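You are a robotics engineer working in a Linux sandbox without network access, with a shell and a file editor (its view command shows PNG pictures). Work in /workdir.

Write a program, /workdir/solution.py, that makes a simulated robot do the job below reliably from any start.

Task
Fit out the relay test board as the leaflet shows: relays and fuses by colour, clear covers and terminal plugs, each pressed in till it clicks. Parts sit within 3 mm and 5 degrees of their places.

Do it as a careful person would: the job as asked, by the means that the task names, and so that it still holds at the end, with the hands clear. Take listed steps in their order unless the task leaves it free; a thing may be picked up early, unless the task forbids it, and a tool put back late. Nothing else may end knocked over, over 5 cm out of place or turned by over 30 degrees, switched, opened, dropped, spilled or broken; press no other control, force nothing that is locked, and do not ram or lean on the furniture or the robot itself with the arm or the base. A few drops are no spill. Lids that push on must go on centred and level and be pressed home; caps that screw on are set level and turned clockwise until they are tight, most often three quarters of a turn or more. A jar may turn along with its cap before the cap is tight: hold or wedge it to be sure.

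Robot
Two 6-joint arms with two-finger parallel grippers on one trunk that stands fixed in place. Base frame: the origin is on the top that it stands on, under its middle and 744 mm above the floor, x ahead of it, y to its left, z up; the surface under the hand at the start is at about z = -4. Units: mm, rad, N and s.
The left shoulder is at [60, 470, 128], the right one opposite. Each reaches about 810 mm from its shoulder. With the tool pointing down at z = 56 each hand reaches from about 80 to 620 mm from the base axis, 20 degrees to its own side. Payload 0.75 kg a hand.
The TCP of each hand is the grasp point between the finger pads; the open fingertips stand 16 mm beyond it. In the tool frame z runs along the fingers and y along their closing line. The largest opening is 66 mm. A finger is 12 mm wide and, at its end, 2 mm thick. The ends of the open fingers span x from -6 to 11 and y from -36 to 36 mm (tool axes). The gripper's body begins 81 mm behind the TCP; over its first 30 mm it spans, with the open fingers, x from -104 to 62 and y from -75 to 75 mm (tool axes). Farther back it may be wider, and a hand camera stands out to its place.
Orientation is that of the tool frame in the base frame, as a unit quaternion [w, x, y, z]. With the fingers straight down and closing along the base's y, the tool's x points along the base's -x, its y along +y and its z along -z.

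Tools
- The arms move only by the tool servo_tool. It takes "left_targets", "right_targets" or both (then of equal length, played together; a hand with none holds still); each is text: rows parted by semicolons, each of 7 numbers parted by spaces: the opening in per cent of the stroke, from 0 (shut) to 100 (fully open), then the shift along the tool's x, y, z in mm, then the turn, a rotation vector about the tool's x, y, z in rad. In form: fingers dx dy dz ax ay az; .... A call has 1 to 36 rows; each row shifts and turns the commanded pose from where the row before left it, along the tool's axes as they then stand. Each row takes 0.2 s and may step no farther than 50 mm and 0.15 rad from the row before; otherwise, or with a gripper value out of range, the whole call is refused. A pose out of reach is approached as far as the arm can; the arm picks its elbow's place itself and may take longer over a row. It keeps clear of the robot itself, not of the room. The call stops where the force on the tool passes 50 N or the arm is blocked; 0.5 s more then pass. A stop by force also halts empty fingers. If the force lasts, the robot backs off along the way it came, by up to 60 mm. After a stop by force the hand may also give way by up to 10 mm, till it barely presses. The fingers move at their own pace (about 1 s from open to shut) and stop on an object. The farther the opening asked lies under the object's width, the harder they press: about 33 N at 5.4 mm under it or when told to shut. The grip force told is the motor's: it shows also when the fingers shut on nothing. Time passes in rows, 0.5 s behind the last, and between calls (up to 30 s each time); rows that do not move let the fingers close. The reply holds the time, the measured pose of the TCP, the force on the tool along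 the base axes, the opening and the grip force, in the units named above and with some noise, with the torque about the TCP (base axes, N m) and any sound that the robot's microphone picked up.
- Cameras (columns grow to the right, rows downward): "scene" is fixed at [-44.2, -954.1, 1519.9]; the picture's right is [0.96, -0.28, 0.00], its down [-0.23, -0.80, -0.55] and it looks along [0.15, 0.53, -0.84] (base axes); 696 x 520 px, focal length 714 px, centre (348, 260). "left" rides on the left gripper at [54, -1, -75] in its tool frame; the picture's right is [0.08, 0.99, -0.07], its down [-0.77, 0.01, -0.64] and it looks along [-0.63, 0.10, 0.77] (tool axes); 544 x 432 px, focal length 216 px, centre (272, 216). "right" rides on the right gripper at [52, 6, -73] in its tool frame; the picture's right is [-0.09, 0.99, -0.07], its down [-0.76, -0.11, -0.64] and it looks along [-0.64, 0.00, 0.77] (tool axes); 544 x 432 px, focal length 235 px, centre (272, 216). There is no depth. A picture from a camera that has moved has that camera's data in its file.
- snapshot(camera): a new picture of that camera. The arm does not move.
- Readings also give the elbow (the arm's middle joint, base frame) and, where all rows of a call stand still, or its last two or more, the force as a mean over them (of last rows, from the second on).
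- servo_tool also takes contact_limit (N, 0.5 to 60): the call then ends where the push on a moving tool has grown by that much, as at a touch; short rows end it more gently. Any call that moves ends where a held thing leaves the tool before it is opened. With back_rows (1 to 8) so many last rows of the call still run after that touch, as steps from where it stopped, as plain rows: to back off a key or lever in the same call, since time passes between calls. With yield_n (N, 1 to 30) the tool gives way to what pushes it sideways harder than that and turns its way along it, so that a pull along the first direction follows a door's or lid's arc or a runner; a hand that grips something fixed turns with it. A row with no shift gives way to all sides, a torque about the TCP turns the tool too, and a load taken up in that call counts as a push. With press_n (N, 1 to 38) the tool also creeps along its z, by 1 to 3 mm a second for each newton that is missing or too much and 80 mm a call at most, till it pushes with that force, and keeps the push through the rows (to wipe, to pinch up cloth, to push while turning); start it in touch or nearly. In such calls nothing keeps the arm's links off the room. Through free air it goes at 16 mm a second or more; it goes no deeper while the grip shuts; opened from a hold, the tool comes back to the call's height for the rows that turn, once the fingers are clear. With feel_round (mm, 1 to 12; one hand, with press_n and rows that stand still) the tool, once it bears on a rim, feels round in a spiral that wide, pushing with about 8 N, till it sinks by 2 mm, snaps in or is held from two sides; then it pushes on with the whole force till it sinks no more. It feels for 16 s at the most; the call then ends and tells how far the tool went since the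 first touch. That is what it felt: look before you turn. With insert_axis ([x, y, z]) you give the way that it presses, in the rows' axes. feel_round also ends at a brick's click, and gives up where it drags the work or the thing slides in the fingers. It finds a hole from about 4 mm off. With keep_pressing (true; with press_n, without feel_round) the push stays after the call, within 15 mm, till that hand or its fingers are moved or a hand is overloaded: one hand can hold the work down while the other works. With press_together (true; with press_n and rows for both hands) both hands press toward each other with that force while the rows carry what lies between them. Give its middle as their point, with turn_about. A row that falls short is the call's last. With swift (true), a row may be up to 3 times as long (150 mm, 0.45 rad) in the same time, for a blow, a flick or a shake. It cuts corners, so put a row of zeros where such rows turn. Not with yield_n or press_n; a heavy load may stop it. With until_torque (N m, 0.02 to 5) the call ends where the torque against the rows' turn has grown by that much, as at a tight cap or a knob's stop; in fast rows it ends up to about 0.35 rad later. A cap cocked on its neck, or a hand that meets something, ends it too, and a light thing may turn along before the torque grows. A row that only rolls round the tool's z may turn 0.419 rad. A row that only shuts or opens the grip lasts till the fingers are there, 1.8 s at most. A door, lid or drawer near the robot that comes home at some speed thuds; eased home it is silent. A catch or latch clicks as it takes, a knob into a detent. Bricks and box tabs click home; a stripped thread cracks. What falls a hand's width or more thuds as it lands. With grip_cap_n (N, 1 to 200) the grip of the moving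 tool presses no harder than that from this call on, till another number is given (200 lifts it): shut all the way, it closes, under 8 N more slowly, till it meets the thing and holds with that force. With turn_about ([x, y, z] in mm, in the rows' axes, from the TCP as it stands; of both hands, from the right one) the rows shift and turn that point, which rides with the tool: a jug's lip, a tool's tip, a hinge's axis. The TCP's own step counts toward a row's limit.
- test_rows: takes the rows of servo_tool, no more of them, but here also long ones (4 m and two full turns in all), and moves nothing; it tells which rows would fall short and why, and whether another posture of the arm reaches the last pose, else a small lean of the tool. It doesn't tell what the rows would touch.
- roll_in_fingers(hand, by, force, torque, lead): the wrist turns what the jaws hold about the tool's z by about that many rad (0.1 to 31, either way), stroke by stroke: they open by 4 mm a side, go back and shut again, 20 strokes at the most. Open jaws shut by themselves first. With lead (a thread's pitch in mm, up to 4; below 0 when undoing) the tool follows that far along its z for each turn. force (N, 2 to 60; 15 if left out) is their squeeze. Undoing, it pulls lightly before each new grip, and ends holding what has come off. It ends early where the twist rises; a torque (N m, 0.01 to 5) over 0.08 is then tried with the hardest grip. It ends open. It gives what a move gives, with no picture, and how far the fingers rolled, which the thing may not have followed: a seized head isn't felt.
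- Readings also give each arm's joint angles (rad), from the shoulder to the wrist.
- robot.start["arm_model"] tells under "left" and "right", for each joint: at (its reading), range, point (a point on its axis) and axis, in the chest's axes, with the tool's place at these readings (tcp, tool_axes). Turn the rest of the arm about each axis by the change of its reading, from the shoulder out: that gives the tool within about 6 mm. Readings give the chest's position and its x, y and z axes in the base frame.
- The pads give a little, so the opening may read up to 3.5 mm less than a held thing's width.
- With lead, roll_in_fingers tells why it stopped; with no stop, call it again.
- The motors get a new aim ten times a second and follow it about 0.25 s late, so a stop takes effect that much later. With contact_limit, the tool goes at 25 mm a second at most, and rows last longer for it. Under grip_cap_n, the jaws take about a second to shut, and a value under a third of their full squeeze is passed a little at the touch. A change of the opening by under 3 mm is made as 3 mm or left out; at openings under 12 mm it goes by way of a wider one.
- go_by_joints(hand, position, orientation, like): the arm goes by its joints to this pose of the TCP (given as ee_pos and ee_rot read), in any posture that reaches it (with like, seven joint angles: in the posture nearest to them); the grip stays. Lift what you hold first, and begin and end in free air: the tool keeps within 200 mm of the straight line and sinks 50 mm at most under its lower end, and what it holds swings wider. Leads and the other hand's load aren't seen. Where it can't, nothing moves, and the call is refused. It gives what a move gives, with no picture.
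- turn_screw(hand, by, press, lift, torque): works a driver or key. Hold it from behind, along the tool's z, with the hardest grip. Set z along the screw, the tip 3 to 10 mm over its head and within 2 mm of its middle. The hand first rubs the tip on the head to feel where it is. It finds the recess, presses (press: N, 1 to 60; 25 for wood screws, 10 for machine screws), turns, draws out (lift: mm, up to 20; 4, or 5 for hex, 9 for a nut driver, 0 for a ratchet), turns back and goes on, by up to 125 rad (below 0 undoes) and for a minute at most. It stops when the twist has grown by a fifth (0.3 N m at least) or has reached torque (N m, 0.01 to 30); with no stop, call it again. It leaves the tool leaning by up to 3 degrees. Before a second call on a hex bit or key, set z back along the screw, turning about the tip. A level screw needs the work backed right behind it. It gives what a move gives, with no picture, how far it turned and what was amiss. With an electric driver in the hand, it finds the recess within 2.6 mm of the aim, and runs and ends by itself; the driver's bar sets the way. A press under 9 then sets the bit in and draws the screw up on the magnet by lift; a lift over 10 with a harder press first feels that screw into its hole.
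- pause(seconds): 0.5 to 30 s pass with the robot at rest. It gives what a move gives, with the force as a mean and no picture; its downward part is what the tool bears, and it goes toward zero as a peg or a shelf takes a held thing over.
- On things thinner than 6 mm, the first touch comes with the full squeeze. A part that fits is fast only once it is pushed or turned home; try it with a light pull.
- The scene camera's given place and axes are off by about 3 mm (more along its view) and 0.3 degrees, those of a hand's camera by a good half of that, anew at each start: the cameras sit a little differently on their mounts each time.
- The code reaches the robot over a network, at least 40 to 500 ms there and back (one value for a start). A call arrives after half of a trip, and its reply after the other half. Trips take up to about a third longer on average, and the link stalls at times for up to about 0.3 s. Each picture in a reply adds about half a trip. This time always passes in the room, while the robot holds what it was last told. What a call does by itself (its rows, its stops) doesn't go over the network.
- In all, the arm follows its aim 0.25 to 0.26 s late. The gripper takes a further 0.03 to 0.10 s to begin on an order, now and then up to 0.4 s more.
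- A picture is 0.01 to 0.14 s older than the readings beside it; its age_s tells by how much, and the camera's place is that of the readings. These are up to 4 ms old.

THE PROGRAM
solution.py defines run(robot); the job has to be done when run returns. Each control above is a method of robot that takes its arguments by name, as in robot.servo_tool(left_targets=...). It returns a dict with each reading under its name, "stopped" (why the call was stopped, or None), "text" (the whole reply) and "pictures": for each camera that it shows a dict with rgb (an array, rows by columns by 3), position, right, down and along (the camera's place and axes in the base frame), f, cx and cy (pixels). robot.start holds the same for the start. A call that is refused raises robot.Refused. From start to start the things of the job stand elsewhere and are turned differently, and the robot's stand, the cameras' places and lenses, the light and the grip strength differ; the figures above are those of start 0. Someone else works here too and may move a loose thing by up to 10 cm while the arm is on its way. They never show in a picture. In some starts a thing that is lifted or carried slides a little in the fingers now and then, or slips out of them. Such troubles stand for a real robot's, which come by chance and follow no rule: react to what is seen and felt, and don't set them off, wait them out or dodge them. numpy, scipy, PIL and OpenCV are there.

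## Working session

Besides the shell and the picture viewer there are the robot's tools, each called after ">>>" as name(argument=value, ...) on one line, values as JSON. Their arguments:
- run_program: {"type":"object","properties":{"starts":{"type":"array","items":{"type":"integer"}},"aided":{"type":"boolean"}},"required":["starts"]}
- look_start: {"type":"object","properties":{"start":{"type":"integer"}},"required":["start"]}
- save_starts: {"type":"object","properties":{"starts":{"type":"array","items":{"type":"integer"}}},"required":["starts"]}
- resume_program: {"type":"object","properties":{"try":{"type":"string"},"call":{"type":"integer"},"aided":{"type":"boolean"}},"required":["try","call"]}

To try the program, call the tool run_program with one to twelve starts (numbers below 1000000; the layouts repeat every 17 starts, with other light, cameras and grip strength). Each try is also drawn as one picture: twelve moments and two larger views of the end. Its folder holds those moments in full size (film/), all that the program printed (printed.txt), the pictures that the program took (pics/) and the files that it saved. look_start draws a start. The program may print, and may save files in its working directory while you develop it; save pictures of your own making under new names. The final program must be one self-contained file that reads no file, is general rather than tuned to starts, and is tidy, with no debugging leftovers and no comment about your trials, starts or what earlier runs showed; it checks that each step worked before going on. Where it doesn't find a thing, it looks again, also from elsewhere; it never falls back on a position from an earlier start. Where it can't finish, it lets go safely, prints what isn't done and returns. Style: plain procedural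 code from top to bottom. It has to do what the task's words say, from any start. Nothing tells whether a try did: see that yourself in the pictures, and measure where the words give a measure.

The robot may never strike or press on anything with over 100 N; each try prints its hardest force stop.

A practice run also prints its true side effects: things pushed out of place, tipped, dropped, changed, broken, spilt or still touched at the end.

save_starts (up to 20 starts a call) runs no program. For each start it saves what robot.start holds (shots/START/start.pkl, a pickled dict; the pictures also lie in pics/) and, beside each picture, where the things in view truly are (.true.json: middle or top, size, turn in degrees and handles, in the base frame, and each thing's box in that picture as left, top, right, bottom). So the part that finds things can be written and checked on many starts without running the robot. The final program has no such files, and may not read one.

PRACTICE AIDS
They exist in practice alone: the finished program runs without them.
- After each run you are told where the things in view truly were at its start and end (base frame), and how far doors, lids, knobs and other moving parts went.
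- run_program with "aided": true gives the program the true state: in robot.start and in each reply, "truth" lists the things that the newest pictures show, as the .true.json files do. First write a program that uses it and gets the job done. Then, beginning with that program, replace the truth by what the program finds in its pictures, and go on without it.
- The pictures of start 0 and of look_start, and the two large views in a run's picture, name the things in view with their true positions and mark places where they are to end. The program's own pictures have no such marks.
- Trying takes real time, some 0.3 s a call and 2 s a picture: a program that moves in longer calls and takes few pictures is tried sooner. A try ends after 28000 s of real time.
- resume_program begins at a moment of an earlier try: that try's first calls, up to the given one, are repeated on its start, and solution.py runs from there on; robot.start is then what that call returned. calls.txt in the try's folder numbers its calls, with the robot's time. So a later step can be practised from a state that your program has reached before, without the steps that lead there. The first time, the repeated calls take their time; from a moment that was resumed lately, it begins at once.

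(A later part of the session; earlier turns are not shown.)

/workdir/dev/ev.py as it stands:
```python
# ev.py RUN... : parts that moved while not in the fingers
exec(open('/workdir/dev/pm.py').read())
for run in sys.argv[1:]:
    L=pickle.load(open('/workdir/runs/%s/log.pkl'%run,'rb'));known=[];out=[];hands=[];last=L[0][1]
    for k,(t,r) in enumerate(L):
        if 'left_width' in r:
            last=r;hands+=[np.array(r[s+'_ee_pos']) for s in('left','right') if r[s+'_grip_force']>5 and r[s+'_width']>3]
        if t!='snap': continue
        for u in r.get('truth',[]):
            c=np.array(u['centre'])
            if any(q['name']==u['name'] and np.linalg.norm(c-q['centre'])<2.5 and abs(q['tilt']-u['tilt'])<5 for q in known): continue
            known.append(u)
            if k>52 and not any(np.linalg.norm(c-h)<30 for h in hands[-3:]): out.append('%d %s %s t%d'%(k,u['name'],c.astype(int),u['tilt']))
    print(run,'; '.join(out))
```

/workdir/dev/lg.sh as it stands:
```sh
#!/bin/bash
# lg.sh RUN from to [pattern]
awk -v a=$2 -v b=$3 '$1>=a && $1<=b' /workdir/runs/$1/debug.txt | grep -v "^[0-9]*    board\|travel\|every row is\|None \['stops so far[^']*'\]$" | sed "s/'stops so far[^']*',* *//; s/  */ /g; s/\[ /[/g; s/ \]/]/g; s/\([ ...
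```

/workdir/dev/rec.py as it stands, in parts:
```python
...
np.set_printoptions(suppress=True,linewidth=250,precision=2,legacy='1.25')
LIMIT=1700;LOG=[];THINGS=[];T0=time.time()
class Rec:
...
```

>>> run_program(starts=[18,19,20,21,23,24,27,31,32,17,3,7], aided=true)

```text
start 18: the program ran to its end; ended at 931 s after 508 calls; force stops 1, the hardest at 50 N; side effects: none; picture: runs/018_start18/film.png
truly, at the start (base frame, mm): blue relay middle [222.0, 404.0, 15.0], turned 131.0 degrees; yellow relay middle [259.0, 349.0, 15.0], turned -52.0 degrees; yellow relay middle [236.0, 282.0, 15.0], turned 0.0 degrees; blue relay middle [208.0, 235.0, 15.0], turned -148.0 degrees; relay cover middle [348.0, 389.0, 15.0], turned 122.0 degrees; relay cover middle [320.0, 332.0, 15.0], turned -126.0 degrees; relay cover middle [300.0, 283.0, 15.0], turned 30.0 degrees; relay cover middle [318.0, 218.0, 15.0], turned -31.0 degrees; red fuse middle [269.0, -247.0, 13.0], turned -87.0 degrees; red fuse middle [272.0, -300.0, 13.0], turned -87.0 degrees; blue fuse middle [266.0, -195.0, 13.0], turned -87.0 degrees; red fuse middle [275.0, -353.0, 13.0], turned -87.0 degrees; terminal plug middle [172.0, -200.0, 9.0], turned -87.0 degrees; terminal plug middle [175.0, -253.0, 9.0], turned -87.0 degrees; terminal plug middle [178.0, -306.0, 9.0], turned -87.0 degrees; terminal plug middle [181.0, -358.0, 9.0], turned -87.0 degrees
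truly, at the end (base frame, mm): blue relay middle [304.0, 103.0, 35.0], turned -93.0 degrees; yellow relay middle [301.0, 50.0, 35.0], turned -94.0 degrees; yellow relay middle [298.0, -3.0, 35.0], turned -93.0 degrees; blue relay middle [295.0, -56.0, 35.0], turned -94.0 degrees; relay cover middle [304.0, 103.0, 41.0], turned 87.0 degrees; relay cover middle [301.0, 50.0, 41.0], turned -93.0 degrees; relay cover middle [298.0, -3.0, 41.0], turned 87.0 degrees; relay cover middle [294.0, -56.0, 41.0], turned 86.0 degrees; red fuse middle [251.0, -53.0, 29.0], turned -93.0 degrees; red fuse middle [258.0, 53.0, 29.0], turned -94.0 degrees; blue fuse middle [255.0, 0.0, 29.0], turned -93.0 degrees; red fuse middle [261.0, 106.0, 29.0], turned 87.0 degrees; terminal plug middle [220.0, 55.0, 25.0], turned -93.0 degrees; terminal plug middle [223.0, 108.0, 25.0], turned -93.0 degrees; terminal plug middle [213.0, -51.0, 25.0], turned -93.0 degrees; terminal plug middle [216.0, 2.0, 25.0], turned -93.0 degrees
All parts are fitted.

start 19: the program ran to its end; ended at 1045 s after 453 calls; force stops 0; side effects: rb fuse1 is still touched; picture: runs/018_start19/film.png
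truly, at the start (base frame, mm): blue relay middle [329.0, 369.0, 19.0], turned 166.0 degrees; yellow relay middle [320.0, 314.0, 19.0], turned 35.0 degrees; yellow relay middle [284.0, 256.0, 19.0], turned 10.0 degrees; blue relay middle [272.0, 209.0, 19.0], turned 156.0 degrees; relay cover middle [410.0, 368.0, 19.0], turned 100.0 degrees; relay cover middle [369.0, 312.0, 19.0], turned -81.0 degrees; relay cover middle [375.0, 253.0, 19.0], turned 98.0 degrees; relay cover middle [366.0, 185.0, 19.0], turned -60.0 degrees; red fuse middle [189.0, -188.0, 16.0], turned -73.0 degrees; red fuse middle [203.0, -236.0, 16.0], turned -73.0 degrees; blue fuse middle [174.0, -140.0, 16.0], turned -73.0 degrees; red fuse middle [218.0, -283.0, 16.0], turned -73.0 degrees; terminal plug middle [89.0, -167.0, 13.0], turned -73.0 degrees; terminal plug middle [104.0, -214.0, 13.0], turned -73.0 degrees; terminal plug middle [140.0, -263.0, 12.0], turned -82.0 degrees; terminal plug middle [154.0, -302.0, 12.0], turned -66.0 degrees
truly, at the end (base frame, mm): blue relay middle [283.0, -58.0, 37.0], turned -100.0 degrees; yellow relay middle [299.0, 41.0, 37.0], turned -100.0 degrees; yellow relay middle [291.0, -8.0, 37.0], turned -99.0 degrees; blue relay middle [307.0, 91.0, 37.0], turned -99.0 degrees; relay cover middle [307.0, 91.0, 43.0], turned -99.0 degrees; relay cover middle [299.0, 42.0, 43.0], turned 80.0 degrees; relay cover middle [291.0, -8.0, 43.0], turned 81.0 degrees; relay cover middle [283.0, -57.0, 43.0], turned 81.0 degrees; red fuse middle [267.0, 97.0, 35.0], turned 80.0 degrees; red fuse middle [203.0, -237.0, 16.0], turned -73.0 degrees; blue fuse middle [251.0, -1.0, 31.0], turned 81.0 degrees; red fuse middle [218.0, -285.0, 16.0], turned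 -73.0 degrees; terminal plug middle [89.0, -168.0, 13.0], turned -73.0 degrees; terminal plug middle [104.0, -216.0, 13.0], turned -73.0 degrees; terminal plug middle [140.0, -264.0, 12.0], turned -82.0 degrees; terminal plug middle [154.0, -304.0, 12.0], turned -66.0 degrees
dev time limit

start 20: the program ran to its end; ended at 1062 s after 446 calls; force stops 1, the hardest at 50 N; side effects: rb fuse4 is still touched; picture: runs/018_start20/film.png
truly, at the start (base frame, mm): blue relay middle [261.0, 277.0, 16.0], turned -89.0 degrees; yellow relay middle [303.0, 437.0, 16.0], turned -113.0 degrees; yellow relay middle [287.0, 382.0, 16.0], turned 64.0 degrees; blue relay middle [297.0, 326.0, 16.0], turned -111.0 degrees; relay cover middle [411.0, 407.0, 16.0], turned 19.0 degrees; relay cover middle [381.0, 359.0, 16.0], turned -14.0 degrees; relay cover middle [371.0, 305.0, 16.0], turned 102.0 degrees; relay cover middle [372.0, 246.0, 16.0], turned -12.0 degrees; red fuse middle [180.0, -229.0, 12.0], turned 38.0 degrees; red fuse middle [163.0, -275.0, 13.0], turned -126.0 degrees; blue fuse middle [222.0, -195.0, 13.0], turned -126.0 degrees; red fuse middle [134.0, -315.0, 13.0], turned -126.0 degrees; terminal plug middle [151.0, -142.0, 10.0], turned -126.0 degrees; terminal plug middle [121.0, -183.0, 10.0], turned -126.0 degrees; terminal plug middle [92.0, -223.0, 10.0], turned -126.0 degrees; terminal plug middle [62.0, -263.0, 10.0], turned -126.0 degrees
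truly, at the end (base frame, mm): blue relay middle [333.0, 129.0, 34.0], turned -101.0 degrees; yellow relay middle [312.0, 30.0, 35.0], turned -102.0 degrees; yellow relay middle [323.0, 79.0, 34.0], turned -102.0 degrees; blue relay middle [303.0, -18.0, 34.0], turned -100.0 degrees; relay cover middle [333.0, 128.0, 40.0], turned -102.0 degrees; relay cover middle [323.0, 80.0, 40.0], turned -102.0 degrees; relay cover middle [313.0, 31.0, 40.0], turned 78.0 degrees; relay cover middle [303.0, -18.0, 40.0], turned -101.0 degrees; red fuse middle [293.0, 136.0, 28.0], turned 78.0 degrees; red fuse middle [284.0, 88.0, 29.0], turned 78.0 degrees; blue fuse middle [273.0, 39.0, 28.0], turned 78.0 degrees; red fuse middle [261.0, -10.0, 45.0], turned 78.0 degrees; terminal plug middle [151.0, -143.0, 10.0], turned -126.0 degrees; terminal plug middle [121.0, -183.0, 10.0], turned -126.0 degrees; terminal plug middle [91.0, -223.0, 10.0], turned -126.0 degrees; terminal plug middle [62.0, -263.0, 10.0], turned -126.0 degrees
dev time limit

start 21: the program ran to its end; ended at 943 s after 535 calls; force stops 0; side effects: none; picture: runs/018_start21/film.png
truly, at the start (base frame, mm): blue relay middle [216.0, 287.0, 14.0], turned 146.0 degrees; yellow relay middle [186.0, 184.0, 14.0], turned -91.0 degrees; yellow relay middle [192.0, 238.0, 14.0], turned -110.0 degrees; blue relay middle [201.0, 359.0, 14.0], turned -102.0 degrees; relay cover middle [275.0, 346.0, 14.0], turned 2.0 degrees; relay cover middle [281.0, 285.0, 14.0], turned 159.0 degrees; relay cover middle [279.0, 226.0, 14.0], turned 178.0 degrees; relay cover middle [278.0, 171.0, 14.0], turned 162.0 degrees; red fuse middle [295.0, -265.0, 11.0], turned -99.0 degrees;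 red fuse middle [286.0, -319.0, 11.0], turned -99.0 degrees; blue fuse middle [303.0, -212.0, 11.0], turned -99.0 degrees; red fuse middle [278.0, -372.0, 11.0], turned -99.0 degrees; terminal plug middle [209.0, -197.0, 8.0], turned -99.0 degrees; terminal plug middle [220.0, -250.0, 8.0], turned -105.0 degrees; terminal plug middle [192.0, -304.0, 8.0], turned -99.0 degrees; terminal plug middle [183.0, -357.0, 8.0], turned -99.0 degrees
truly, at the end (base frame, mm): blue relay middle [282.0, 51.0, 34.0], turned -95.0 degrees; yellow relay middle [272.0, -57.0, 34.0], turned -95.0 degrees; yellow relay middle [277.0, -3.0, 34.0], turned -95.0 degrees; blue relay middle [268.0, -109.0, 34.0], turned -95.0 degrees; relay cover middle [282.0, 51.0, 40.0], turned -95.0 degrees; relay cover middle [277.0, -2.0, 40.0], turned -95.0 degrees; relay cover middle [272.0, -56.0, 40.0], turned -95.0 degrees; relay cover middle [268.0, -110.0, 40.0], turned 85.0 degrees; red fuse middle [224.0, -106.0, 28.0], turned -95.0 degrees; red fuse middle [238.0, 56.0, 28.0], turned -95.0 degrees; blue fuse middle [229.0, -52.0, 28.0], turned -95.0 degrees; red fuse middle [233.0, 2.0, 28.0], turned -95.0 degrees; terminal plug middle [200.0, 59.0, 24.0], turned -95.0 degrees; terminal plug middle [185.0, -102.0, 24.0], turned -95.0 degrees; terminal plug middle [195.0, 5.0, 24.0], turned -95.0 degrees; terminal plug middle [190.0, -49.0, 24.0], turned -95.0 degrees
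All parts are fitted.

start 23: the program ran to its end; ended at 868 s after 474 calls; force stops 0; side effects: none; picture: runs/018_start23/film.png
truly, at the start (base frame, mm): blue relay middle [347.0, 322.0, 15.0], turned -24.0 degrees; yellow relay middle [381.0, 358.0, 15.0], turned -141.0 degrees; yellow relay middle [350.0, 265.0, 15.0], turned -168.0 degrees; blue relay middle [302.0, 219.0, 15.0], turned -130.0 degrees; relay cover middle [453.0, 359.0, 14.0], turned 79.0 degrees; relay cover middle [458.0, 295.0, 14.0], turned 165.0 degrees; relay cover middle [444.0, 238.0, 14.0], turned 64.0 degrees; relay cover middle [430.0, 190.0, 14.0], turned -117.0 degrees; red fuse middle [345.0, -328.0, 11.0], turned 54.0 degrees; red fuse middle [328.0, -369.0, 12.0], turned -126.0 degrees; blue fuse middle [392.0, -282.0, 12.0], turned -126.0 degrees; red fuse middle [296.0, -413.0, 12.0], turned -126.0 degrees; terminal plug middle [314.0, -225.0, 8.0], turned -126.0 degrees; terminal plug middle [282.0, -269.0, 8.0], turned -126.0 degrees; terminal plug middle [266.0, -327.0, 8.0], turned -118.0 degrees; terminal plug middle [218.0, -356.0, 8.0], turned -126.0 degrees
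truly, at the end (base frame, mm): blue relay middle [335.0, -86.0, 34.0], turned -97.0 degrees; yellow relay middle [348.0, 21.0, 34.0], turned -97.0 degrees; yellow relay middle [341.0, -33.0, 34.0], turned -97.0 degrees; blue relay middle [355.0, 75.0, 34.0], turned -97.0 degrees; relay cover middle [355.0, 75.0, 41.0], turned -97.0 degrees; relay cover middle [348.0, 21.0, 41.0], turned 83.0 degrees; relay cover middle [341.0, -32.0, 41.0], turned -97.0 degrees; relay cover middle [335.0, -86.0, 41.0], turned 83.0 degrees; red fuse middle [291.0, -80.0, 28.0], turned -97.0 degrees; red fuse middle [311.0, 81.0, 28.0], turned -97.0 degrees; blue fuse middle [298.0, -26.0, 28.0], turned 83.0 degrees; red fuse middle [304.0, 27.0, 28.0], turned 83.0 degrees; terminal plug middle [265.0, 32.0, 25.0], turned -97.0 degrees; terminal plug middle [259.0, -22.0, 25.0], turned -97.0 degrees; terminal plug middle [252.0, -76.0, 25.0], turned -97.0 degrees; terminal plug middle [272.0, 85.0, 25.0], turned -97.0 degrees
All parts are fitted.

start 24: the program ran to its end; ended at 844 s after 458 calls; force stops 0; side effects: the hand isn't clear of rb plug2; picture: runs/018_start24/film.png
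truly, at the start (base frame, mm): blue relay middle [334.0, -428.0, 18.0], turned 16.0 degrees; yellow relay middle [321.0, -376.0, 18.0], turned 27.0 degrees; yellow relay middle [344.0, -252.0, 18.0], turned -42.0 degrees; blue relay middle [346.0, -309.0, 18.0], turned -26.0 degrees; relay cover middle [219.0, -419.0, 18.0], turned 4.0 degrees; relay cover middle [221.0, -351.0, 18.0], turned -100.0 degrees; relay cover middle [237.0, -306.0, 18.0], turned 82.0 degrees; relay cover middle [225.0, -247.0, 18.0], turned 180.0 degrees; red fuse middle [248.0, 212.0, 15.0], turned 92.0 degrees; red fuse middle [246.0, 265.0, 15.0], turned 92.0 degrees; blue fuse middle [250.0, 159.0, 15.0], turned 92.0 degrees; red fuse middle [244.0, 318.0, 15.0], turned 92.0 degrees; terminal plug middle [345.0, 162.0, 11.0], turned 92.0 degrees; terminal plug middle [343.0, 215.0, 11.0], turned 92.0 degrees; terminal plug middle [341.0, 268.0, 11.0], turned 92.0 degrees; terminal plug middle [339.0, 322.0, 11.0], turned 92.0 degrees
truly, at the end (base frame, mm): blue relay middle [291.0, -119.0, 37.0], turned -90.0 degrees; yellow relay middle [291.0, -12.0, 37.0], turned -90.0 degrees; yellow relay middle [291.0, -65.0, 37.0], turned -90.0 degrees; blue relay middle [291.0, 41.0, 37.0], turned -90.0 degrees; relay cover middle [291.0, 41.0, 43.0], turned -90.0 degrees; relay cover middle [291.0, -13.0, 43.0], turned -90.0 degrees; relay cover middle [291.0, -66.0, 43.0], turned -90.0 degrees; relay cover middle [291.0, -119.0, 43.0], turned -90.0 degrees; red fuse middle [248.0, -13.0, 31.0], turned 90.0 degrees; red fuse middle [247.0, 40.0, 31.0], turned 89.0 degrees; blue fuse middle [248.0, -66.0, 31.0], turned -90.0 degrees; red fuse middle [248.0, -120.0, 31.0], turned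 89.0 degrees; terminal plug middle [344.0, 163.0, 11.0], turned 92.0 degrees; terminal plug middle [342.0, 216.0, 11.0], turned 92.0 degrees; terminal plug middle [209.0, -66.0, 27.0], turned -90.0 degrees; terminal plug middle [210.0, -119.0, 27.0], turned -89.0 degrees
dev time limit

start 27: the program ran to its end; ended at 1047 s after 525 calls; force stops 3, the hardest at 50 N; side effects: none; picture: runs/018_start27/film.png
truly, at the start (base frame, mm): blue relay middle [195.0, 247.0, 21.0], turned 35.0 degrees; yellow relay middle [226.0, 207.0, 21.0], turned 32.0 degrees; yellow relay middle [215.0, 296.0, 21.0], turned -28.0 degrees; blue relay middle [218.0, 144.0, 21.0], turned 137.0 degrees; relay cover middle [287.0, 320.0, 21.0], turned 114.0 degrees; relay cover middle [288.0, 265.0, 21.0], turned 179.0 degrees; relay cover middle [319.0, 204.0, 21.0], turned -31.0 degrees; relay cover middle [311.0, 152.0, 21.0], turned -133.0 degrees; red fuse middle [377.0, -349.0, 18.0], turned -93.0 degrees; red fuse middle [374.0, -399.0, 18.0], turned -93.0 degrees; blue fuse middle [379.0, -298.0, 18.0], turned -93.0 degrees; red fuse middle [372.0, -450.0, 18.0], turned -93.0 degrees; terminal plug middle [289.0, -293.0, 15.0], turned -93.0 degrees; terminal plug middle [287.0, -344.0, 15.0], turned -93.0 degrees; terminal plug middle [284.0, -395.0, 15.0], turned -93.0 degrees; terminal plug middle [299.0, -436.0, 15.0], turned -88.0 degrees
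truly, at the end (base frame, mm): blue relay middle [334.0, 10.0, 39.0], turned -83.0 degrees; yellow relay middle [346.0, -91.0, 39.0], turned -84.0 degrees; yellow relay middle [340.0, -41.0, 39.0], turned -83.0 degrees; blue relay middle [352.0, -141.0, 39.0], turned -83.0 degrees; relay cover middle [334.0, 10.0, 45.0], turned -84.0 degrees; relay cover middle [340.0, -40.0, 45.0], turned 97.0 degrees; relay cover middle [346.0, -91.0, 45.0], turned -84.0 degrees; relay cover middle [351.0, -141.0, 45.0], turned -83.0 degrees; red fuse middle [376.0, -348.0, 18.0], turned -93.0 degrees; red fuse middle [293.0, 6.0, 34.0], turned -83.0 degrees; blue fuse middle [305.0, -95.0, 33.0], turned -83.0 degrees; red fuse middle [371.0, -450.0, 18.0], turned -93.0 degrees; terminal plug middle [289.0, -293.0, 15.0], turned -93.0 degrees; terminal plug middle [286.0, -344.0, 15.0], turned -93.0 degrees; terminal plug middle [284.0, -395.0, 15.0], turned -93.0 degrees; terminal plug middle [299.0, -436.0, 15.0], turned -88.0 degrees
dev time limit

start 31: the program ran to its end; ended at 929 s after 492 calls; force stops 0; side effects: none; picture: runs/018_start31/film.png
truly, at the start (base frame, mm): blue relay middle [89.0, 258.0, 20.0], turned -118.0 degrees; yellow relay middle [136.0, 208.0, 20.0], turned -10.0 degrees; yellow relay middle [164.0, 151.0, 20.0], turned -113.0 degrees; blue relay middle [189.0, 85.0, 20.0], turned -153.0 degrees; relay cover middle [168.0, 298.0, 20.0], turned -72.0 degrees; relay cover middle [185.0, 243.0, 20.0], turned 88.0 degrees; relay cover middle [224.0, 191.0, 20.0], turned 0.0 degrees; relay cover middle [274.0, 135.0, 20.0], turned -155.0 degrees; red fuse middle [359.0, -322.0, 17.0], turned -72.0 degrees;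 red fuse middle [376.0, -373.0, 17.0], turned -72.0 degrees; blue fuse middle [342.0, -270.0, 17.0], turned -72.0 degrees; red fuse middle [394.0, -425.0, 17.0], turned -72.0 degrees; terminal plug middle [250.0, -300.0, 13.0], turned -72.0 degrees; terminal plug middle [267.0, -352.0, 13.0], turned -72.0 degrees; terminal plug middle [285.0, -404.0, 13.0], turned -72.0 degrees; terminal plug middle [319.0, -450.0, 13.0], turned -65.0 degrees
truly, at the end (base frame, mm): blue relay middle [315.0, 7.0, 40.0], turned -87.0 degrees; yellow relay middle [320.0, -101.0, 40.0], turned -87.0 degrees; yellow relay middle [317.0, -47.0, 40.0], turned -88.0 degrees; blue relay middle [323.0, -155.0, 40.0], turned -87.0 degrees; relay cover middle [315.0, 8.0, 46.0], turned -87.0 degrees; relay cover middle [318.0, -47.0, 46.0], turned -88.0 degrees; relay cover middle [320.0, -101.0, 46.0], turned -87.0 degrees; relay cover middle [323.0, -156.0, 46.0], turned 93.0 degrees; red fuse middle [278.0, -157.0, 33.0], turned -87.0 degrees; red fuse middle [273.0, -49.0, 34.0], turned -87.0 degrees; blue fuse middle [276.0, -103.0, 33.0], turned -87.0 degrees; red fuse middle [271.0, 5.0, 33.0], turned -88.0 degrees; terminal plug middle [236.0, -105.0, 30.0], turned -87.0 degrees; terminal plug middle [234.0, -50.0, 30.0], turned -87.0 degrees; terminal plug middle [232.0, 4.0, 30.0], turned -87.0 degrees; terminal plug middle [239.0, -159.0, 30.0], turned -88.0 degrees
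All parts are fitted.

start 32: the program ran to its end; ended at 1029 s after 498 calls; force stops 0; side effects: none; picture: runs/018_start32/film.png
truly, at the start (base frame, mm): blue relay middle [425.0, -382.0, 17.0], turned -105.0 degrees; yellow relay middle [426.0, -328.0, 17.0], turned -70.0 degrees; yellow relay middle [424.0, -268.0, 17.0], turned 114.0 degrees; blue relay middle [432.0, -446.0, 17.0], turned 117.0 degrees; relay cover middle [335.0, -441.0, 17.0], turned -79.0 degrees; relay cover middle [345.0, -392.0, 17.0], turned 86.0 degrees; relay cover middle [357.0, -338.0, 17.0], turned -78.0 degrees; relay cover middle [347.0, -274.0, 17.0], turned -83.0 degrees; red fuse middle [195.0, 235.0, 15.0], turned 94.0 degrees; red fuse middle [192.0, 289.0, 15.0], turned 94.0 degrees; blue fuse middle [198.0, 180.0, 15.0], turned 94.0 degrees; red fuse middle [188.0, 344.0, 15.0], turned 94.0 degrees; terminal plug middle [295.0, 186.0, 11.0], turned 94.0 degrees; terminal plug middle [271.0, 239.0, 11.0], turned 106.0 degrees; terminal plug middle [288.0, 295.0, 11.0], turned 94.0 degrees; terminal plug middle [285.0, 350.0, 11.0], turned 94.0 degrees
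truly, at the end (base frame, mm): blue relay middle [289.0, 32.0, 37.0], turned -76.0 degrees; yellow relay middle [302.0, -22.0, 37.0], turned -76.0 degrees; yellow relay middle [315.0, -75.0, 37.0], turned -77.0 degrees; blue relay middle [328.0, -128.0, 37.0], turned -76.0 degrees; relay cover middle [289.0, 31.0, 44.0], turned -76.0 degrees; relay cover middle [302.0, -22.0, 44.0], turned -76.0 degrees; relay cover middle [315.0, -75.0, 44.0], turned -77.0 degrees; relay cover middle [329.0, -128.0, 44.0], turned -76.0 degrees; red fuse middle [195.0, 235.0, 15.0], turned 94.0 degrees; red fuse middle [286.0, -140.0, 32.0], turned 104.0 degrees; blue fuse middle [272.0, -85.0, 31.0], turned 104.0 degrees; red fuse middle [188.0, 344.0, 15.0], turned 94.0 degrees; terminal plug middle [295.0, 186.0, 11.0], turned 94.0 degrees; terminal plug middle [272.0, 239.0, 11.0], turned 106.0 degrees; terminal plug middle [288.0, 295.0, 11.0], turned 94.0 degrees; terminal plug middle [285.0, 350.0, 11.0], turned 94.0 degrees
dev time limit

start 17: the program ran to its end; ended at 1067 s after 496 calls; force stops 0; side effects: none; picture: runs/018_start17/film.png
truly, at the start (base frame, mm): blue relay middle [222.0, 337.0, 19.0], turned -119.0 degrees; yellow relay middle [256.0, 386.0, 19.0], turned -21.0 degrees; yellow relay middle [245.0, 262.0, 19.0], turned 159.0 degrees; blue relay middle [248.0, 209.0, 19.0], turned -64.0 degrees; relay cover middle [323.0, 383.0, 18.0], turned -159.0 degrees; relay cover middle [324.0, 318.0, 18.0], turned 21.0 degrees; relay cover middle [351.0, 267.0, 18.0], turned 15.0 degrees; relay cover middle [351.0, 213.0, 18.0], turned -172.0 degrees; red fuse middle [331.0, -296.0, 16.0], turned -108.0 degrees; red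 fuse middle [316.0, -344.0, 16.0], turned -108.0 degrees; blue fuse middle [357.0, -243.0, 16.0], turned 79.0 degrees; red fuse middle [287.0, -399.0, 15.0], turned 70.0 degrees; terminal plug middle [262.0, -220.0, 12.0], turned -108.0 degrees; terminal plug middle [246.0, -269.0, 12.0], turned -108.0 degrees; terminal plug middle [230.0, -317.0, 12.0], turned -108.0 degrees; terminal plug middle [215.0, -365.0, 12.0], turned -108.0 degrees
truly, at the end (base frame, mm): blue relay middle [290.0, 72.0, 37.0], turned -84.0 degrees; yellow relay middle [302.0, -29.0, 37.0], turned -83.0 degrees; yellow relay middle [296.0, 22.0, 37.0], turned -83.0 degrees; blue relay middle [307.0, -79.0, 37.0], turned -84.0 degrees; relay cover middle [290.0, 72.0, 43.0], turned -84.0 degrees; relay cover middle [296.0, 22.0, 43.0], turned 96.0 degrees; relay cover middle [302.0, -28.0, 43.0], turned 97.0 degrees; relay cover middle [307.0, -79.0, 43.0], turned -84.0 degrees; red fuse middle [249.0, 68.0, 31.0], turned -83.0 degrees; red fuse middle [255.0, 18.0, 31.0], turned 97.0 degrees; blue fuse middle [260.0, -32.0, 31.0], turned 97.0 degrees; red fuse middle [266.0, -83.0, 31.0], turned -84.0 degrees; terminal plug middle [230.0, -87.0, 28.0], turned -83.0 degrees; terminal plug middle [224.0, -37.0, 28.0], turned -83.0 degrees; terminal plug middle [213.0, 63.0, 28.0], turned -83.0 degrees; terminal plug middle [219.0, 13.0, 28.0], turned -83.0 degrees
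All parts are fitted.

start 3: the program ran to its end; ended at 969 s after 543 calls; force stops 0; side effects: none; picture: runs/018_start3/film.png
truly, at the start (base frame, mm): blue relay middle [261.0, 277.0, 16.0], turned -89.0 degrees; yellow relay middle [303.0, 437.0, 16.0], turned -113.0 degrees; yellow relay middle [287.0, 382.0, 16.0], turned 64.0 degrees; blue relay middle [297.0, 326.0, 16.0], turned -111.0 degrees; relay cover middle [411.0, 407.0, 16.0], turned 19.0 degrees; relay cover middle [381.0, 359.0, 16.0], turned -14.0 degrees; relay cover middle [371.0, 305.0, 16.0], turned 102.0 degrees; relay cover middle [372.0, 246.0, 16.0], turned -12.0 degrees; red fuse middle [180.0, -229.0, 12.0], turned 38.0 degrees; red fuse middle [163.0, -275.0, 13.0], turned -126.0 degrees; blue fuse middle [222.0, -195.0, 13.0], turned -126.0 degrees; red fuse middle [134.0, -315.0, 13.0], turned -126.0 degrees; terminal plug middle [151.0, -142.0, 10.0], turned -126.0 degrees; terminal plug middle [121.0, -183.0, 10.0], turned -126.0 degrees; terminal plug middle [92.0, -223.0, 10.0], turned -126.0 degrees; terminal plug middle [62.0, -263.0, 10.0], turned -126.0 degrees
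truly, at the end (base frame, mm): blue relay middle [333.0, 128.0, 34.0], turned -102.0 degrees; yellow relay middle [313.0, 30.0, 34.0], turned -101.0 degrees; yellow relay middle [323.0, 79.0, 34.0], turned -102.0 degrees; blue relay middle [303.0, -19.0, 34.0], turned -101.0 degrees; relay cover middle [333.0, 128.0, 40.0], turned 78.0 degrees; relay cover middle [323.0, 80.0, 40.0], turned 78.0 degrees; relay cover middle [313.0, 31.0, 40.0], turned 79.0 degrees; relay cover middle [303.0, -18.0, 40.0], turned -101.0 degrees; red fuse middle [293.0, 136.0, 28.0], turned 78.0 degrees; red fuse middle [263.0, -10.0, 28.0], turned 78.0 degrees; blue fuse middle [273.0, 39.0, 28.0], turned 78.0 degrees; red fuse middle [283.0, 88.0, 28.0], turned -101.0 degrees; terminal plug middle [258.0, 144.0, 25.0], turned -102.0 degrees; terminal plug middle [248.0, 95.0, 25.0], turned -102.0 degrees; terminal plug middle [228.0, -3.0, 25.0], turned -102.0 degrees; terminal plug middle [238.0, 46.0, 25.0], turned -102.0 degrees
All parts are fitted.

start 7: the program ran to its end; ended at 951 s after 453 calls; force stops 0; side effects: none; picture: runs/018_start7/film.png
truly, at the start (base frame, mm): blue relay middle [334.0, -428.0, 18.0], turned 16.0 degrees; yellow relay middle [321.0, -376.0, 18.0], turned 27.0 degrees; yellow relay middle [344.0, -252.0, 18.0], turned -42.0 degrees; blue relay middle [346.0, -309.0, 18.0], turned -26.0 degrees; relay cover middle [218.0, -419.0, 18.0], turned 4.0 degrees; relay cover middle [220.0, -351.0, 18.0], turned -100.0 degrees; relay cover middle [237.0, -307.0, 18.0], turned 82.0 degrees; relay cover middle [224.0, -248.0, 18.0], turned 180.0 degrees; red fuse middle [248.0, 212.0, 15.0], turned 92.0 degrees;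 red fuse middle [246.0, 265.0, 15.0], turned 92.0 degrees; blue fuse middle [250.0, 159.0, 15.0], turned 92.0 degrees; red fuse middle [245.0, 318.0, 15.0], turned 92.0 degrees; terminal plug middle [345.0, 162.0, 11.0], turned 92.0 degrees; terminal plug middle [343.0, 215.0, 11.0], turned 92.0 degrees; terminal plug middle [341.0, 268.0, 11.0], turned 92.0 degrees; terminal plug middle [339.0, 321.0, 11.0], turned 92.0 degrees
truly, at the end (base frame, mm): blue relay middle [291.0, 41.0, 37.0], turned -90.0 degrees; yellow relay middle [291.0, -12.0, 37.0], turned -90.0 degrees; yellow relay middle [291.0, -66.0, 37.0], turned -89.0 degrees; blue relay middle [291.0, -119.0, 37.0], turned -90.0 degrees; relay cover middle [291.0, 41.0, 43.0], turned -90.0 degrees; relay cover middle [291.0, -13.0, 43.0], turned -90.0 degrees; relay cover middle [291.0, -66.0, 43.0], turned -89.0 degrees; relay cover middle [291.0, -119.0, 43.0], turned -90.0 degrees; red fuse middle [248.0, 40.0, 31.0], turned 90.0 degrees; red fuse middle [248.0, -13.0, 31.0], turned 90.0 degrees; blue fuse middle [248.0, -66.0, 31.0], turned -90.0 degrees; red fuse middle [248.0, -120.0, 31.0], turned 89.0 degrees; terminal plug middle [344.0, 163.0, 11.0], turned 92.0 degrees; terminal plug middle [343.0, 216.0, 11.0], turned 92.0 degrees; terminal plug middle [341.0, 270.0, 11.0], turned 92.0 degrees; terminal plug middle [210.0, -119.0, 27.0], turned -90.0 degrees
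dev time limit
```

```bash
cd /workdir; sed -i 's/LIMIT=1700/LIMIT=4500/' dev/rec.py; for s in 18 19 20 21 23 24 27 31 32 17 3 7; do echo "== $s $(tail -1 runs/018_start$s/debug.txt)"; dev/lg.sh 018_start$s 0 999 "LOST|SLID|look_for|inspect.*None|! [^N]|pop|REFUSED|fill.*\['" | cut -c1-130; done; python dev/ev.py $(cd runs; ls -d 018_*)
```

```text
== 18 508 end 1650.96 250.73
74 ! stopped in row 1 (left hand): the force on the tool passed its limit at 50 N (the readings are from after the stop); the comm
129 SLID 0.26 0.49 [-2.1 0.1 -4.4 -0.1 -5.7 -0.2]
164 SLID 0.31 0.51 [-2.2 -0.2 -4.2 0.4 -5.8 2.1]
== 19 453 end 1701.15 251.78
259 SLID 0.35 0.5 [1.7 -0.1 3.4 -0.2 0.9 -0.1]
== 20 446 end 1700.62 246.23
85 ! stopped in row 4 (left hand): the force on the tool passed its limit at 50 N (the readings are from after the stop); the comm
177 SLID 0.22 0.48 [-1.6 0.4 -3.8 0.2 -2.1 -1.6]
202 === fill yellow relay 2 ['yellow relay 2']
419 SLID 0.35 0.45 [0.7 -0.3 4.4 0.6 5.7 -0.2]
== 21 535 end 1674.14 263.6
55 inspect False None T:rel 201 359 14 y-12 t0
== 23 474 end 1564.94 231.85
== 24 458 end 1700.43 286.25
94 SLID 0.11 0.43 [2 0 11 -0.2 5.1 0.9]
403 SLID 0.31 0.51 [0.4 0.2 6.2 -1.3 4.7 0.5]
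== 27 525 end 1700.25 241.19
180 LOST [300.3 144.6 62.5]
184 look_for [300.3 144.6 25.2] [(array([248., 188., 20]), 0.9, 1.8, 1.8)]
228 ! stopped in row 5 (left hand): the force on the tool passed its limit at 50 N (the readings are from after the stop); the com
232 === fill clear cover 1 ['clear cover 4']
271 === fill clear cover 2 ['clear cover 4', 'clear cover 1']
307 ! stopped in row 6 (left hand): the force on the tool passed its limit at 50 N (the readings are from after the stop); the com
311 === fill clear cover 3 ['clear cover 4', 'clear cover 1', 'clear cover 2']
366 SLID 0.34 0.46 [-0.4 -0.1 -0.2 -0.4 -3.7 -0.2]
377 ! stopped in row 6 (left hand): the force on the tool passed its limit at 50 N (the readings are from after the stop); the com
381 === fill clear cover 1 ['clear cover 4']
== 31 492 end 1506.14 196.67
116 SLID 0.26 0.43 [-1.1 -0.1 -0.8 -0.1 0.1 0]
== 32 498 end 1701.13 264.8
61 LOST [421.9 -377.1 62.4]
65 look_for [421.9 -377.1 19.2] []
68 look_for [421.9 -377.1 19.2] [(array([393., -380., 22]), 0.4, 1.1, 1.4)]
318 SLID 0.26 0.34 [-4.8 0.4 -8.2 1 -14.2 -0.5]
395 SLID 0.36 0.44 [1.1 0.1 1.4 -0.2 13 -0.1]
422 LOST [183.7 337.9 55.2]
426 look_for [183.7 337.9 19.2] [(array([185., 343., 19]), 0.3, 0.8, 93.7)]
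440 LOST [190.9 229.4 55.3]
444 look_for [190.9 229.4 19.2] [(array([192., 234., 18]), 0.3, 0.8, 95.0)]
465 SLID 0.32 0.41 [-6.2 0.3 10.6 -0.3 -4.9 0.7]
474 SLID 0.2 0.35 [9.3 0.1 -11.7 0.5 9.9 -0.8]
== 17 496 end 1668.8 229.45
== 3 543 end 1681.87 247.05
398 SLID 0.31 0.42 [-1.6 0 1.3 -0.2 -4.6 -0.2]
== 7 453 end 1702.23 271.52
018_start17 423 terminal plug [ 260 -222   12] t4
018_start18 
018_start19 396 red fuse [131  44   0] t88
018_start20 
018_start21 422 terminal plug [ 183 -360    8] t4; 448 terminal plug [ 218 -253    8] t5
018_start23 
018_start24 403 terminal plug [ 209 -121   44] t4; 405 terminal plug [ 209 -118   43] t2; 407 terminal plug [ 209 -119   32] t2; 415 terminal plug [ 209 -119   29] t2
018_start27 180 relay cover [251 189  21] t0
018_start3 427 terminal plug [  91 -226   10] t4; 427 terminal plug [  62 -266   10] t4
018_start31 422 terminal plug [ 247 -302   13] t4; 422 terminal plug [ 316 -451   13] t6
018_start32 61 blue relay [ 395 -383   17] t0; 351 blue fuse [141 -56  -3] t88
018_start7 435 terminal plug [ 210 -121   46] t2; 437 terminal plug [ 210 -119   34] t1; 442 terminal plug [ 209 -119   31] t1; 445 terminal plug [ 209 -119   27] t0
```

```bash
cd /workdir && dev/lg.sh 018_start19 290 453 | cut -c1-150 | sed 's/ held \[[^]]*\]//'
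```

```text
291 gauge [-0.2 -0.1 8.7 -0.1 -0.1 0.7] q 0.47 F 5.9 T:fus 250 -1 39 y172 t1
294 gauge [-0.2 -1.3 9.2 -0.3 0.1 -0.3] q 0.45 F 7.5 T:fus 251 0 40 y171 t1
297 gauge [-0.2 -0.7 7.7 -0.3 0.3 0.2] q 0.49 F 10.3 T:fus 250 -1 38 y171 t1
299 gauge [1.1 0.5 12.9 0.1 0.1 0.4] q 0.47 F -6.2 T:fus 249 -1 44 y171 t1
301 gauge [-0.2 1.1 8.5 0.2 0.2 0.1] q 0.47 F 6.4 T:fus 250 -2 39 y171 t1
304 gauge [0 -0.6 7.7 -0.3 0.3 0] q 0.46 F 7.8 T:fus 250 -1 38 y171 t1
307 gauge [-0.1 -0.5 7.3 -0.4 0.2 0] q 0.44 F 8.4 T:fus 250 -1 38 y171 t1
309 gauge [0 0.7 13.5 -0.4 0.1 -0.3] q 0.46 F -5.5 T:fus 250 -2 44 y171 t1
311 gauge [0 -0.6 9 -0.4 -0.1 0.7] q 0.48 F 6.9 T:fus 250 -1 39 y171 t1
314 gauge [0.1 -0.9 8.6 -0.1 0.3 -0.3] q 0.47 F 6.5 T:fus 250 0 39 y170 t1
317 gauge [0 -0.5 6.3 -0.2 -0.2 0.4] q 0.45 F 5.0 T:fus 251 -1 37 y171 t1
318 press 9 [-3.2 0.5 22.6] [-0.1 -0.3 4.4] False 25.8
319 ! None ['heard: snap']
319 press 16 [-0.6 0.3 24.3] [0.5 -0.4 0.3] True 25.8
325 check 0.27 [0 0 -0.4 -0.3 0.3 0.7] T:fus 251 -1 31 y171 t1
325 === fill red fuse 1 []
328 inspect False ('red', 0.3, 0.9, 16.8, 1.7) T:fus 188 -190 16 y17 t0
332 plan 16.22 ('left', (270, -32)) (5.5, 21.2) (10.6, 14.2) seat
335 near 0.5 1.16 [1 -3.6 0.5 -0.1 -0.5 0.1] [-0.8 4.5 0.1] T:fus 188 -190 16 y17 t0
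337 near 0.5 1.16 [-0.1 0.2 -0.1 -0.1 -0.1 0.2] [0.4 -0.6 1.7] T:fus 188 -190 16 y17 t0
338 down [-0.9 0.3 0.1] [0.5 -0.6 4.3]
339 grip 6.6 8.26
341 held 0.43 [-0.9 -0.1 -2.5 -0.6 0.7 -0.5] T:fus 188 -191 83 y18 t1
345 gauge [1.8 -2.1 14.1 -0.6 -0.3 -0.1] q 0.41 F 3.4 T:fus 265 96 47 y171 t1
347 gauge [0 -2.3 7.4 -2.3 -0.4 0.1] q 0.39 F 6.1 T:fus 266 96 40 y171 t1
350 gauge [-0.1 -2.8 7 1 0.6 0] q 0.37 F 0.4 T:fus 266 97 40 y171 t2
351 press 9 [-0.9 -2 19.9] [-0.1 0.8 2] False 6.6
352 press 16 [0.5 -4.6 27.3] [0 0.4 1.5] False 6.6
354 gauge [0.2 -3.6 2 0.6 0.5 -0.7] q 0.35 F 0.9 T:fus 266 97 35 y171 t1
356 gauge [0.2 -4.4 10.7 -1.1 0.9 -0.2] q 0.33 F -5.7 T:fus 266 98 43 y171 t1
358 gauge [1.3 -2 12 1.1 0.1 0] q 0.31 F -0.4 T:fus 265 96 45 y171 t2
360 gauge [0.2 -0.3 8.6 -0.3 -0.3 -0.1] q 0.3 F 6.5 T:fus 266 94 41 y171 t0
363 gauge [0 -0.1 8.5 0.1 0.4 -0.2] q 0.28 F 13.4 T:fus 266 94 41 y171 t1
365 gauge [0.9 -1.2 12.3 -0.4 0.2 -0.3] q 0.27 F -1.1 T:fus 265 95 45 y171 t0
367 gauge [-0.4 -0.1 8.5 -0.4 0 -0.3] q 0.26 F 5.1 T:fus 266 93 41 y171 t0
370 gauge [-0.6 0.7 8.8 -0.2 -0.1 0.1] q 0.24 F 12.9 T:fus 267 93 41 y171 t0
373 gauge [-0.7 0.2 8.5 -0.1 0.3 -0.5] q 0.24 F 11.9 T:fus 267 93 41 y171 t1
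375 gauge [-0.5 2.6 13.9 0.1 0.1 0.5] q 0.3 F -4.6 T:fus 266 91 46 y172 t1
377 gauge [-0.2 1.8 8.7 0 0.3 -0.2] q 0.28 F 9.5 T:fus 266 92 41 y171 t1
380 gauge [0 0.7 8.5 0.2 0.3 -0.3] q 0.27 F 11.4 T:fus 266 93 41 y171 t1
383 gauge [0.1 0.3 8.5 0.3 0.2 -0.1] q 0.26 F 7.7 T:fus 266 93 41 y171 t1
385 gauge [0.1 -0.5 11.6 0 -0.2 -0.3] q 0.3 F -5.9 T:fus 266 94 44 y171 t1
393 === fill red fuse 1 []
399 inspect True ('red', 0.6, 1.3, 67.5, 93.9) T:fus 131 44 0 y46 t88
400 ! None ["left hand would fall short: row 4, 5 (row 4: the arm would meet the robot's body; short by 6.0 mm and 0.262 rad; no clear posture reaches
401 ! None ["left hand would fall short: row 4, 5 (row 4: the arm would meet the robot's body; short by 11.0 mm and 0.227 rad; no clear posture reache
403 ! None ["right hand would fall short: row 5 (row 5: the arm would meet the robot's body; short by 29.0 mm and 0.0 rad; no clear posture reaches th
404 ! None ["right hand would fall short: row 4, 5 (row 4: the arm would meet the robot's body; short by 21.0 mm and 0.105 rad; no clear posture reach
412 plan 37.45 ('left', (180, 90)) (6.3, 39.6) (1.0, 39.6) [124.6 129.6 0.5]
415 near 0.54 1.18 [-0.6 0.5 -2.5 -3.3 1.1 0.2] [-0.4 -0.8 1.1] T:fus 131 44 0 y46 t88
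416 down [0.5 -0.2 0.3] [1.1 -12.4 -2.8]
417 grip 25.8 26.61
419 held 0.56 [-0.7 -0.1 1.3 0.1 -0.5 -0.4] T:fus 133 43 64 y46 t87
426 === fill red fuse 1 []
432 inspect True ('red', 0.6, 1.4, -49.0, 89.8) T:fus 143 142 0 y-136 t88
434 plan 10.1 ('left', (0, 45)) (5.0, 39.6) (5.0, 39.6) seat
437 near 0.41 0.89 [-2.1 -0.2 -2.8 0.5 -2.9 -1.7] [3 0.6 2] T:fus 143 142 0 y-136 t88
438 down [0.2 -0.8 0.5] [1.3 -0.5 3.9]
439 grip 26.2 26.61
441 held 0.43 [-0.6 -0.2 0.7 0.1 0 0] T:fus 142 141 62 y-137 t88
444 gauge [-0.7 0.4 17 -0.3 0.5 0.5] q 0.41 F 3.3 T:fus 267 97 48 y171 t0
446 gauge [-0.2 1.2 9.2 0.2 0.7 -0.1] q 0.39 F 8.8 T:fus 267 96 40 y170 t0
449 gauge [-0.2 0.6 7.5 -0.1 0.2 -0.5] q 0.37 F 7.3 T:fus 267 97 38 y170 t0
452 gauge [0.2 0.5 6.7 0.3 0 -0.7] q 0.35 F 6.7 T:fus 267 97 37 y170 t0
453 press 9 [-5.9 7.7 22.8] [-0.5 -0.6 5.4] False 26.2
453 end 1701.15 251.78
```

```bash
cd /workdir && dev/lg.sh 018_start32 296 498 | grep -v "fall short" | sed 's/ held \[[^]]*\]//' | cut -c1-140 
```

```text
297 check 0.63 [-0.2 -0.5 -0.6 -1.2 1.2 -0.1] T:cov 329 -128 44 y14 t0
297 === fill blue fuse 3 []
301 inspect False ('blue', 0.4, 1.0, 4.6, 0.9) T:fus 198 180 15 y-176 t0
304 plan 14.96 ('right', (270, 22)) (5.5, 21.9) (9.3, 14.9) seat
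307 near 0.51 1.04 [0.9 1.3 2.3 0 0 -1.5] [-0.1 0.2 10.2] T:fus 198 180 15 y-176 t0
308 down [3 0.1 -2.4] [1.9 3.1 4.1]
309 down [2 0.6 1.1] [2.6 10.1 -3.9]
310 down [0.6 0 0] [5.5 23.8 -0.6]
311 grip 8.0 8.96
313 held 0.43 [0 0 1.9 -0.4 0.2 1.2] T:fus 200 179 75 y-177 t3
316 gauge [0.2 0.3 17.4 0.2 0.6 1.4] q 0.41 F 3.7 T:fus 271 -86 47 y-165 t4
318 SLID 0.26 0.34 [-4.8 0.4 -8.2 1 -14.2 -0.5]
318 gauge [1.6 -6.8 11.6 -14.3 0.1 0.7] q 0.39 F 6.7 T:fus 273 -86 37 y-166 t2
320 gauge [1.8 -5.7 9.7 -1 0.3 1.7] q 0.43 F -3.6 T:fus 273 -87 37 y-167 t12
322 gauge [1.6 -5.7 9.5 -1 0.1 -0.2] q 0.44 F -5.2 T:fus 273 -87 37 y-169 t12
324 gauge [1.6 -5.6 9.7 -1 -0.1 0.1] q 0.46 F -8.9 T:fus 273 -87 37 y-169 t12
326 gauge [1.9 -4.9 10.8 -0.9 -0.3 -2.1] q 0.44 F -7.2 T:fus 273 -87 37 y-169 t11
328 gauge [-3.6 8.7 17.7 0.9 0 2] q 0.42 F 1.6 T:fus 264 -76 45 y-167 t11
330 gauge [-2.1 4.4 17 0.3 -0.4 -1.5] q 0.4 F -3.1 T:fus 267 -79 45 y-169 t11
332 gauge [-1.7 3 17.6 0.5 0.4 1.9] q 0.38 F 0.7 T:fus 268 -81 44 y-167 t11
334 gauge [0.6 6.1 16.7 1.1 -0.6 -2.7] q 0.36 F 18.8 T:fus 269 -78 44 y-170 t9
336 gauge [-0.7 3.1 17 0.5 -0.1 0.3] q 0.34 F 0.9 T:fus 269 -81 43 y-167 t9
338 gauge [2 3 13.9 1 -0.4 1.6] q 0.32 F 15.9 T:fus 271 -81 41 y-167 t9
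340 gauge [1.2 0.5 15.7 0.7 -0.2 -0.1] q 0.31 F -3.7 T:fus 271 -84 43 y-169 t8
348 === fill blue fuse 3 []
354 inspect True ('blue', 0.4, 1.1, 34.3, 84.8) T:fus 141 -56 -3 y-139 t88
361 plan 31.22 ('right', (0, -90)) (1.0, 41.8) (0.0, 41.8) [181 -160 -0.2]
364 near 0.51 1.1 [-0.2 0.9 -0.2 -0.2 -0.5 -0.3] [1.2 -1.5 0.4] T:fus 141 -56 -3 y-139 t88
365 down [0.3 -0.9 -1] [1.4 1.8 3]
366 grip 28.2 28.88
368 held 0.5 [-1 0.1 -0.3 -0.1 0.1 0] T:fus 140 -57 60 y-139 t88
375 === fill blue fuse 3 []
381 inspect True ('blue', 0.6, 1.3, 179.9, 78.8) T:fus 166 -160 -3 y0 t88
383 plan 7.93 ('right', (0, -45)) (2.8, 41.8) (5.0, 41.8) seat
386 near 0.36 0.79 [-0.6 -0.2 3.8 0.5 -3.4 0.1] [1.2 1.6 -2.5] T:fus 166 -160 -3 y0 t88
387 down [-0.4 1.1 -0.6] [0 1.3 3.1]
388 grip 28.0 28.88
390 held 0.43 [0.6 0.3 0.1 0.1 2.1 -0.1] T:fus 166 -159 61 y0 t87
393 gauge [1.2 0.4 17.4 0.3 0.5 0.3] q 0.41 F 3.8 T:fus 275 -85 48 y-166 t3
395 SLID 0.36 0.44 [1.1 0.1 1.4 -0.2 13 -0.1]
395 gauge [-1 1 7.7 0 11 0] q 0.44 F 5.0 T:fus 274 -84 40 y-166 t5
397 gauge [0.6 0.6 14.5 0.1 0.1 0] q 0.42 F 4.1 T:fus 272 -85 47 y-166 t6
399 gauge [-0.4 0.2 8.1 0 -0.3 -0.2] q 0.4 F 4.6 T:fus 272 -86 40 y-166 t2
401 gauge [-0.5 -0.9 14.3 -0.6 -0.2 0.2] q 0.38 F -5.4 T:fus 272 -87 46 y-166 t2
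403 gauge [-0.2 0.5 7.4 0.3 0.1 -0.3] q 0.36 F 5.0 T:fus 272 -85 39 y-166 t2
404 ! None ['heard: snap']
404 press 9 [-1.6 0.5 13.1] [-0.3 0 -1.1] True 28.0
410 check 0.49 [-0.6 0.1 0.9 -0.4 -3.3 -1] T:fus 272 -85 31 y-166 t0
410 === fill red fuse 4 []
414 inspect False ('red', 0.3, 0.8, 4.6, 1.1) T:fus 188 344 15 y-176 t0
419 plan 16.29 ('left', (90, -32)) (5.6, 21.9) (10.6, 14.9) seat
422 near 0.21 0.59 [-0.9 -1.3 1 -0.5 0.5 -2.4] [0.8 0.6 -1.3] T:fus 188 344 15 y-176 t0
422 LOST [183.7 337.9 55.2]
426 look_for [183.7 337.9 19.2] [(array([185., 343., 19]), 0.3, 0.8, 93.7)]
432 inspect True ('red', 0.3, 0.8, -175.5, 2.0) T:fus 188 344 15 y-176 t0
432 === fill red fuse 4 []
435 inspect False ('red', 0.3, 0.8, 4.5, 0.8) T:fus 195 235 15 y-176 t0
437 plan 16.26 ('left', (90, -32)) (5.6, 21.9) (10.6, 14.9) seat
440 near 0.2 0.56 [-0.9 -1 2.3 -0.2 -0.3 2] [0.3 1.8 -2.4] T:fus 195 235 15 y-176 t0
440 LOST [190.9 229.4 55.3]
444 look_for [190.9 229.4 19.2] [(array([192., 234., 18]), 0.3, 0.8, 95.0)]
450 inspect True ('red', 0.2, 0.8, -2.1, 14.3) T:fus 195 235 15 y-176 t0
450 === fill red fuse 4 []
453 inspect False ('red', 0.4, 0.9, 3.9, 1.6) T:fus 191 289 15 y-176 t0
455 plan 16.15 ('left', (270, -32)) (5.4, 21.9) (10.6, 14.9) seat
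458 near 0.33 0.78 [1.1 0.2 2.8 0.3 0.5 0.7] [-1.5 -0.1 -2.9] T:fus 191 289 15 y-176 t0
459 down [0.2 0.6 0.7] [1.2 0.1 4.8]
460 grip 7.9 8.96
462 held 0.43 [0.4 0.7 1 0.3 -0.1 1.2] T:fus 191 289 77 y-176 t1
465 SLID 0.32 0.41 [-6.2 0.3 10.6 -0.3 -4.9 0.7]
465 gauge [1.2 -9.5 12.3 -4.9 -0.1 1] q 0.41 F 4.3 T:fus 286 -139 47 y-165 t1
467 gauge [-1.1 -0.5 14.8 -0.1 -0.2 -0.2] q 0.39 F -0.4 T:fus 283 -132 50 y-166 t4
469 gauge [-0.2 0 7.1 -0.3 0.4 0.2] q 0.37 F 4.1 T:fus 284 -132 42 y-166 t4
470 press 9 [2.6 -7.6 18.6] [0.7 -2.9 5.6] False 7.9
471 press 16 [0.8 -4.2 22.5] [1.5 -2.6 5] False 7.9
472 press 23 [2.4 -2.8 30.3] [0 -3.6 5.7] False 7.9
474 SLID 0.2 0.35 [9.3 0.1 -11.7 0.5 9.9 -0.8]
474 gauge [0.2 9.2 11.4 8.3 1.1 0.6] q 0.35 F -1.8 T:fus 284 -134 41 y-166 t9
476 gauge [0.7 7.6 18.4 7.9 0.6 1] q 0.35 F -6.5 T:fus 285 -135 49 y-166 t9
478 gauge [0.1 -0.4 17.7 -0.3 1 -0.9] q 0.34 F -1.8 T:fus 286 -141 48 y-167 t1
480 gauge [0.5 -1.5 7.9 0.2 0.1 2.2] q 0.32 F 12.0 T:fus 286 -140 39 y-166 t3
482 ! None ['heard: snap']
482 press 9 [-2.7 7.7 24.7] [0.2 0.2 4.2] True 7.9
488 check 0.47 [-0.1 0.3 1.8 1.9 0.9 0.5] T:fus 286 -140 32 y-166 t4
488 === fill red fuse 2 []
494 inspect True ('red', 0.3, 0.7, -174.8, 2.4) T:fus 188 344 15 y-176 t0
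496 plan 0.01 ('left', (0, 0)) (0.0, 41.8) (0.0, 41.8) seat
498 end 1701.13 264.8
```

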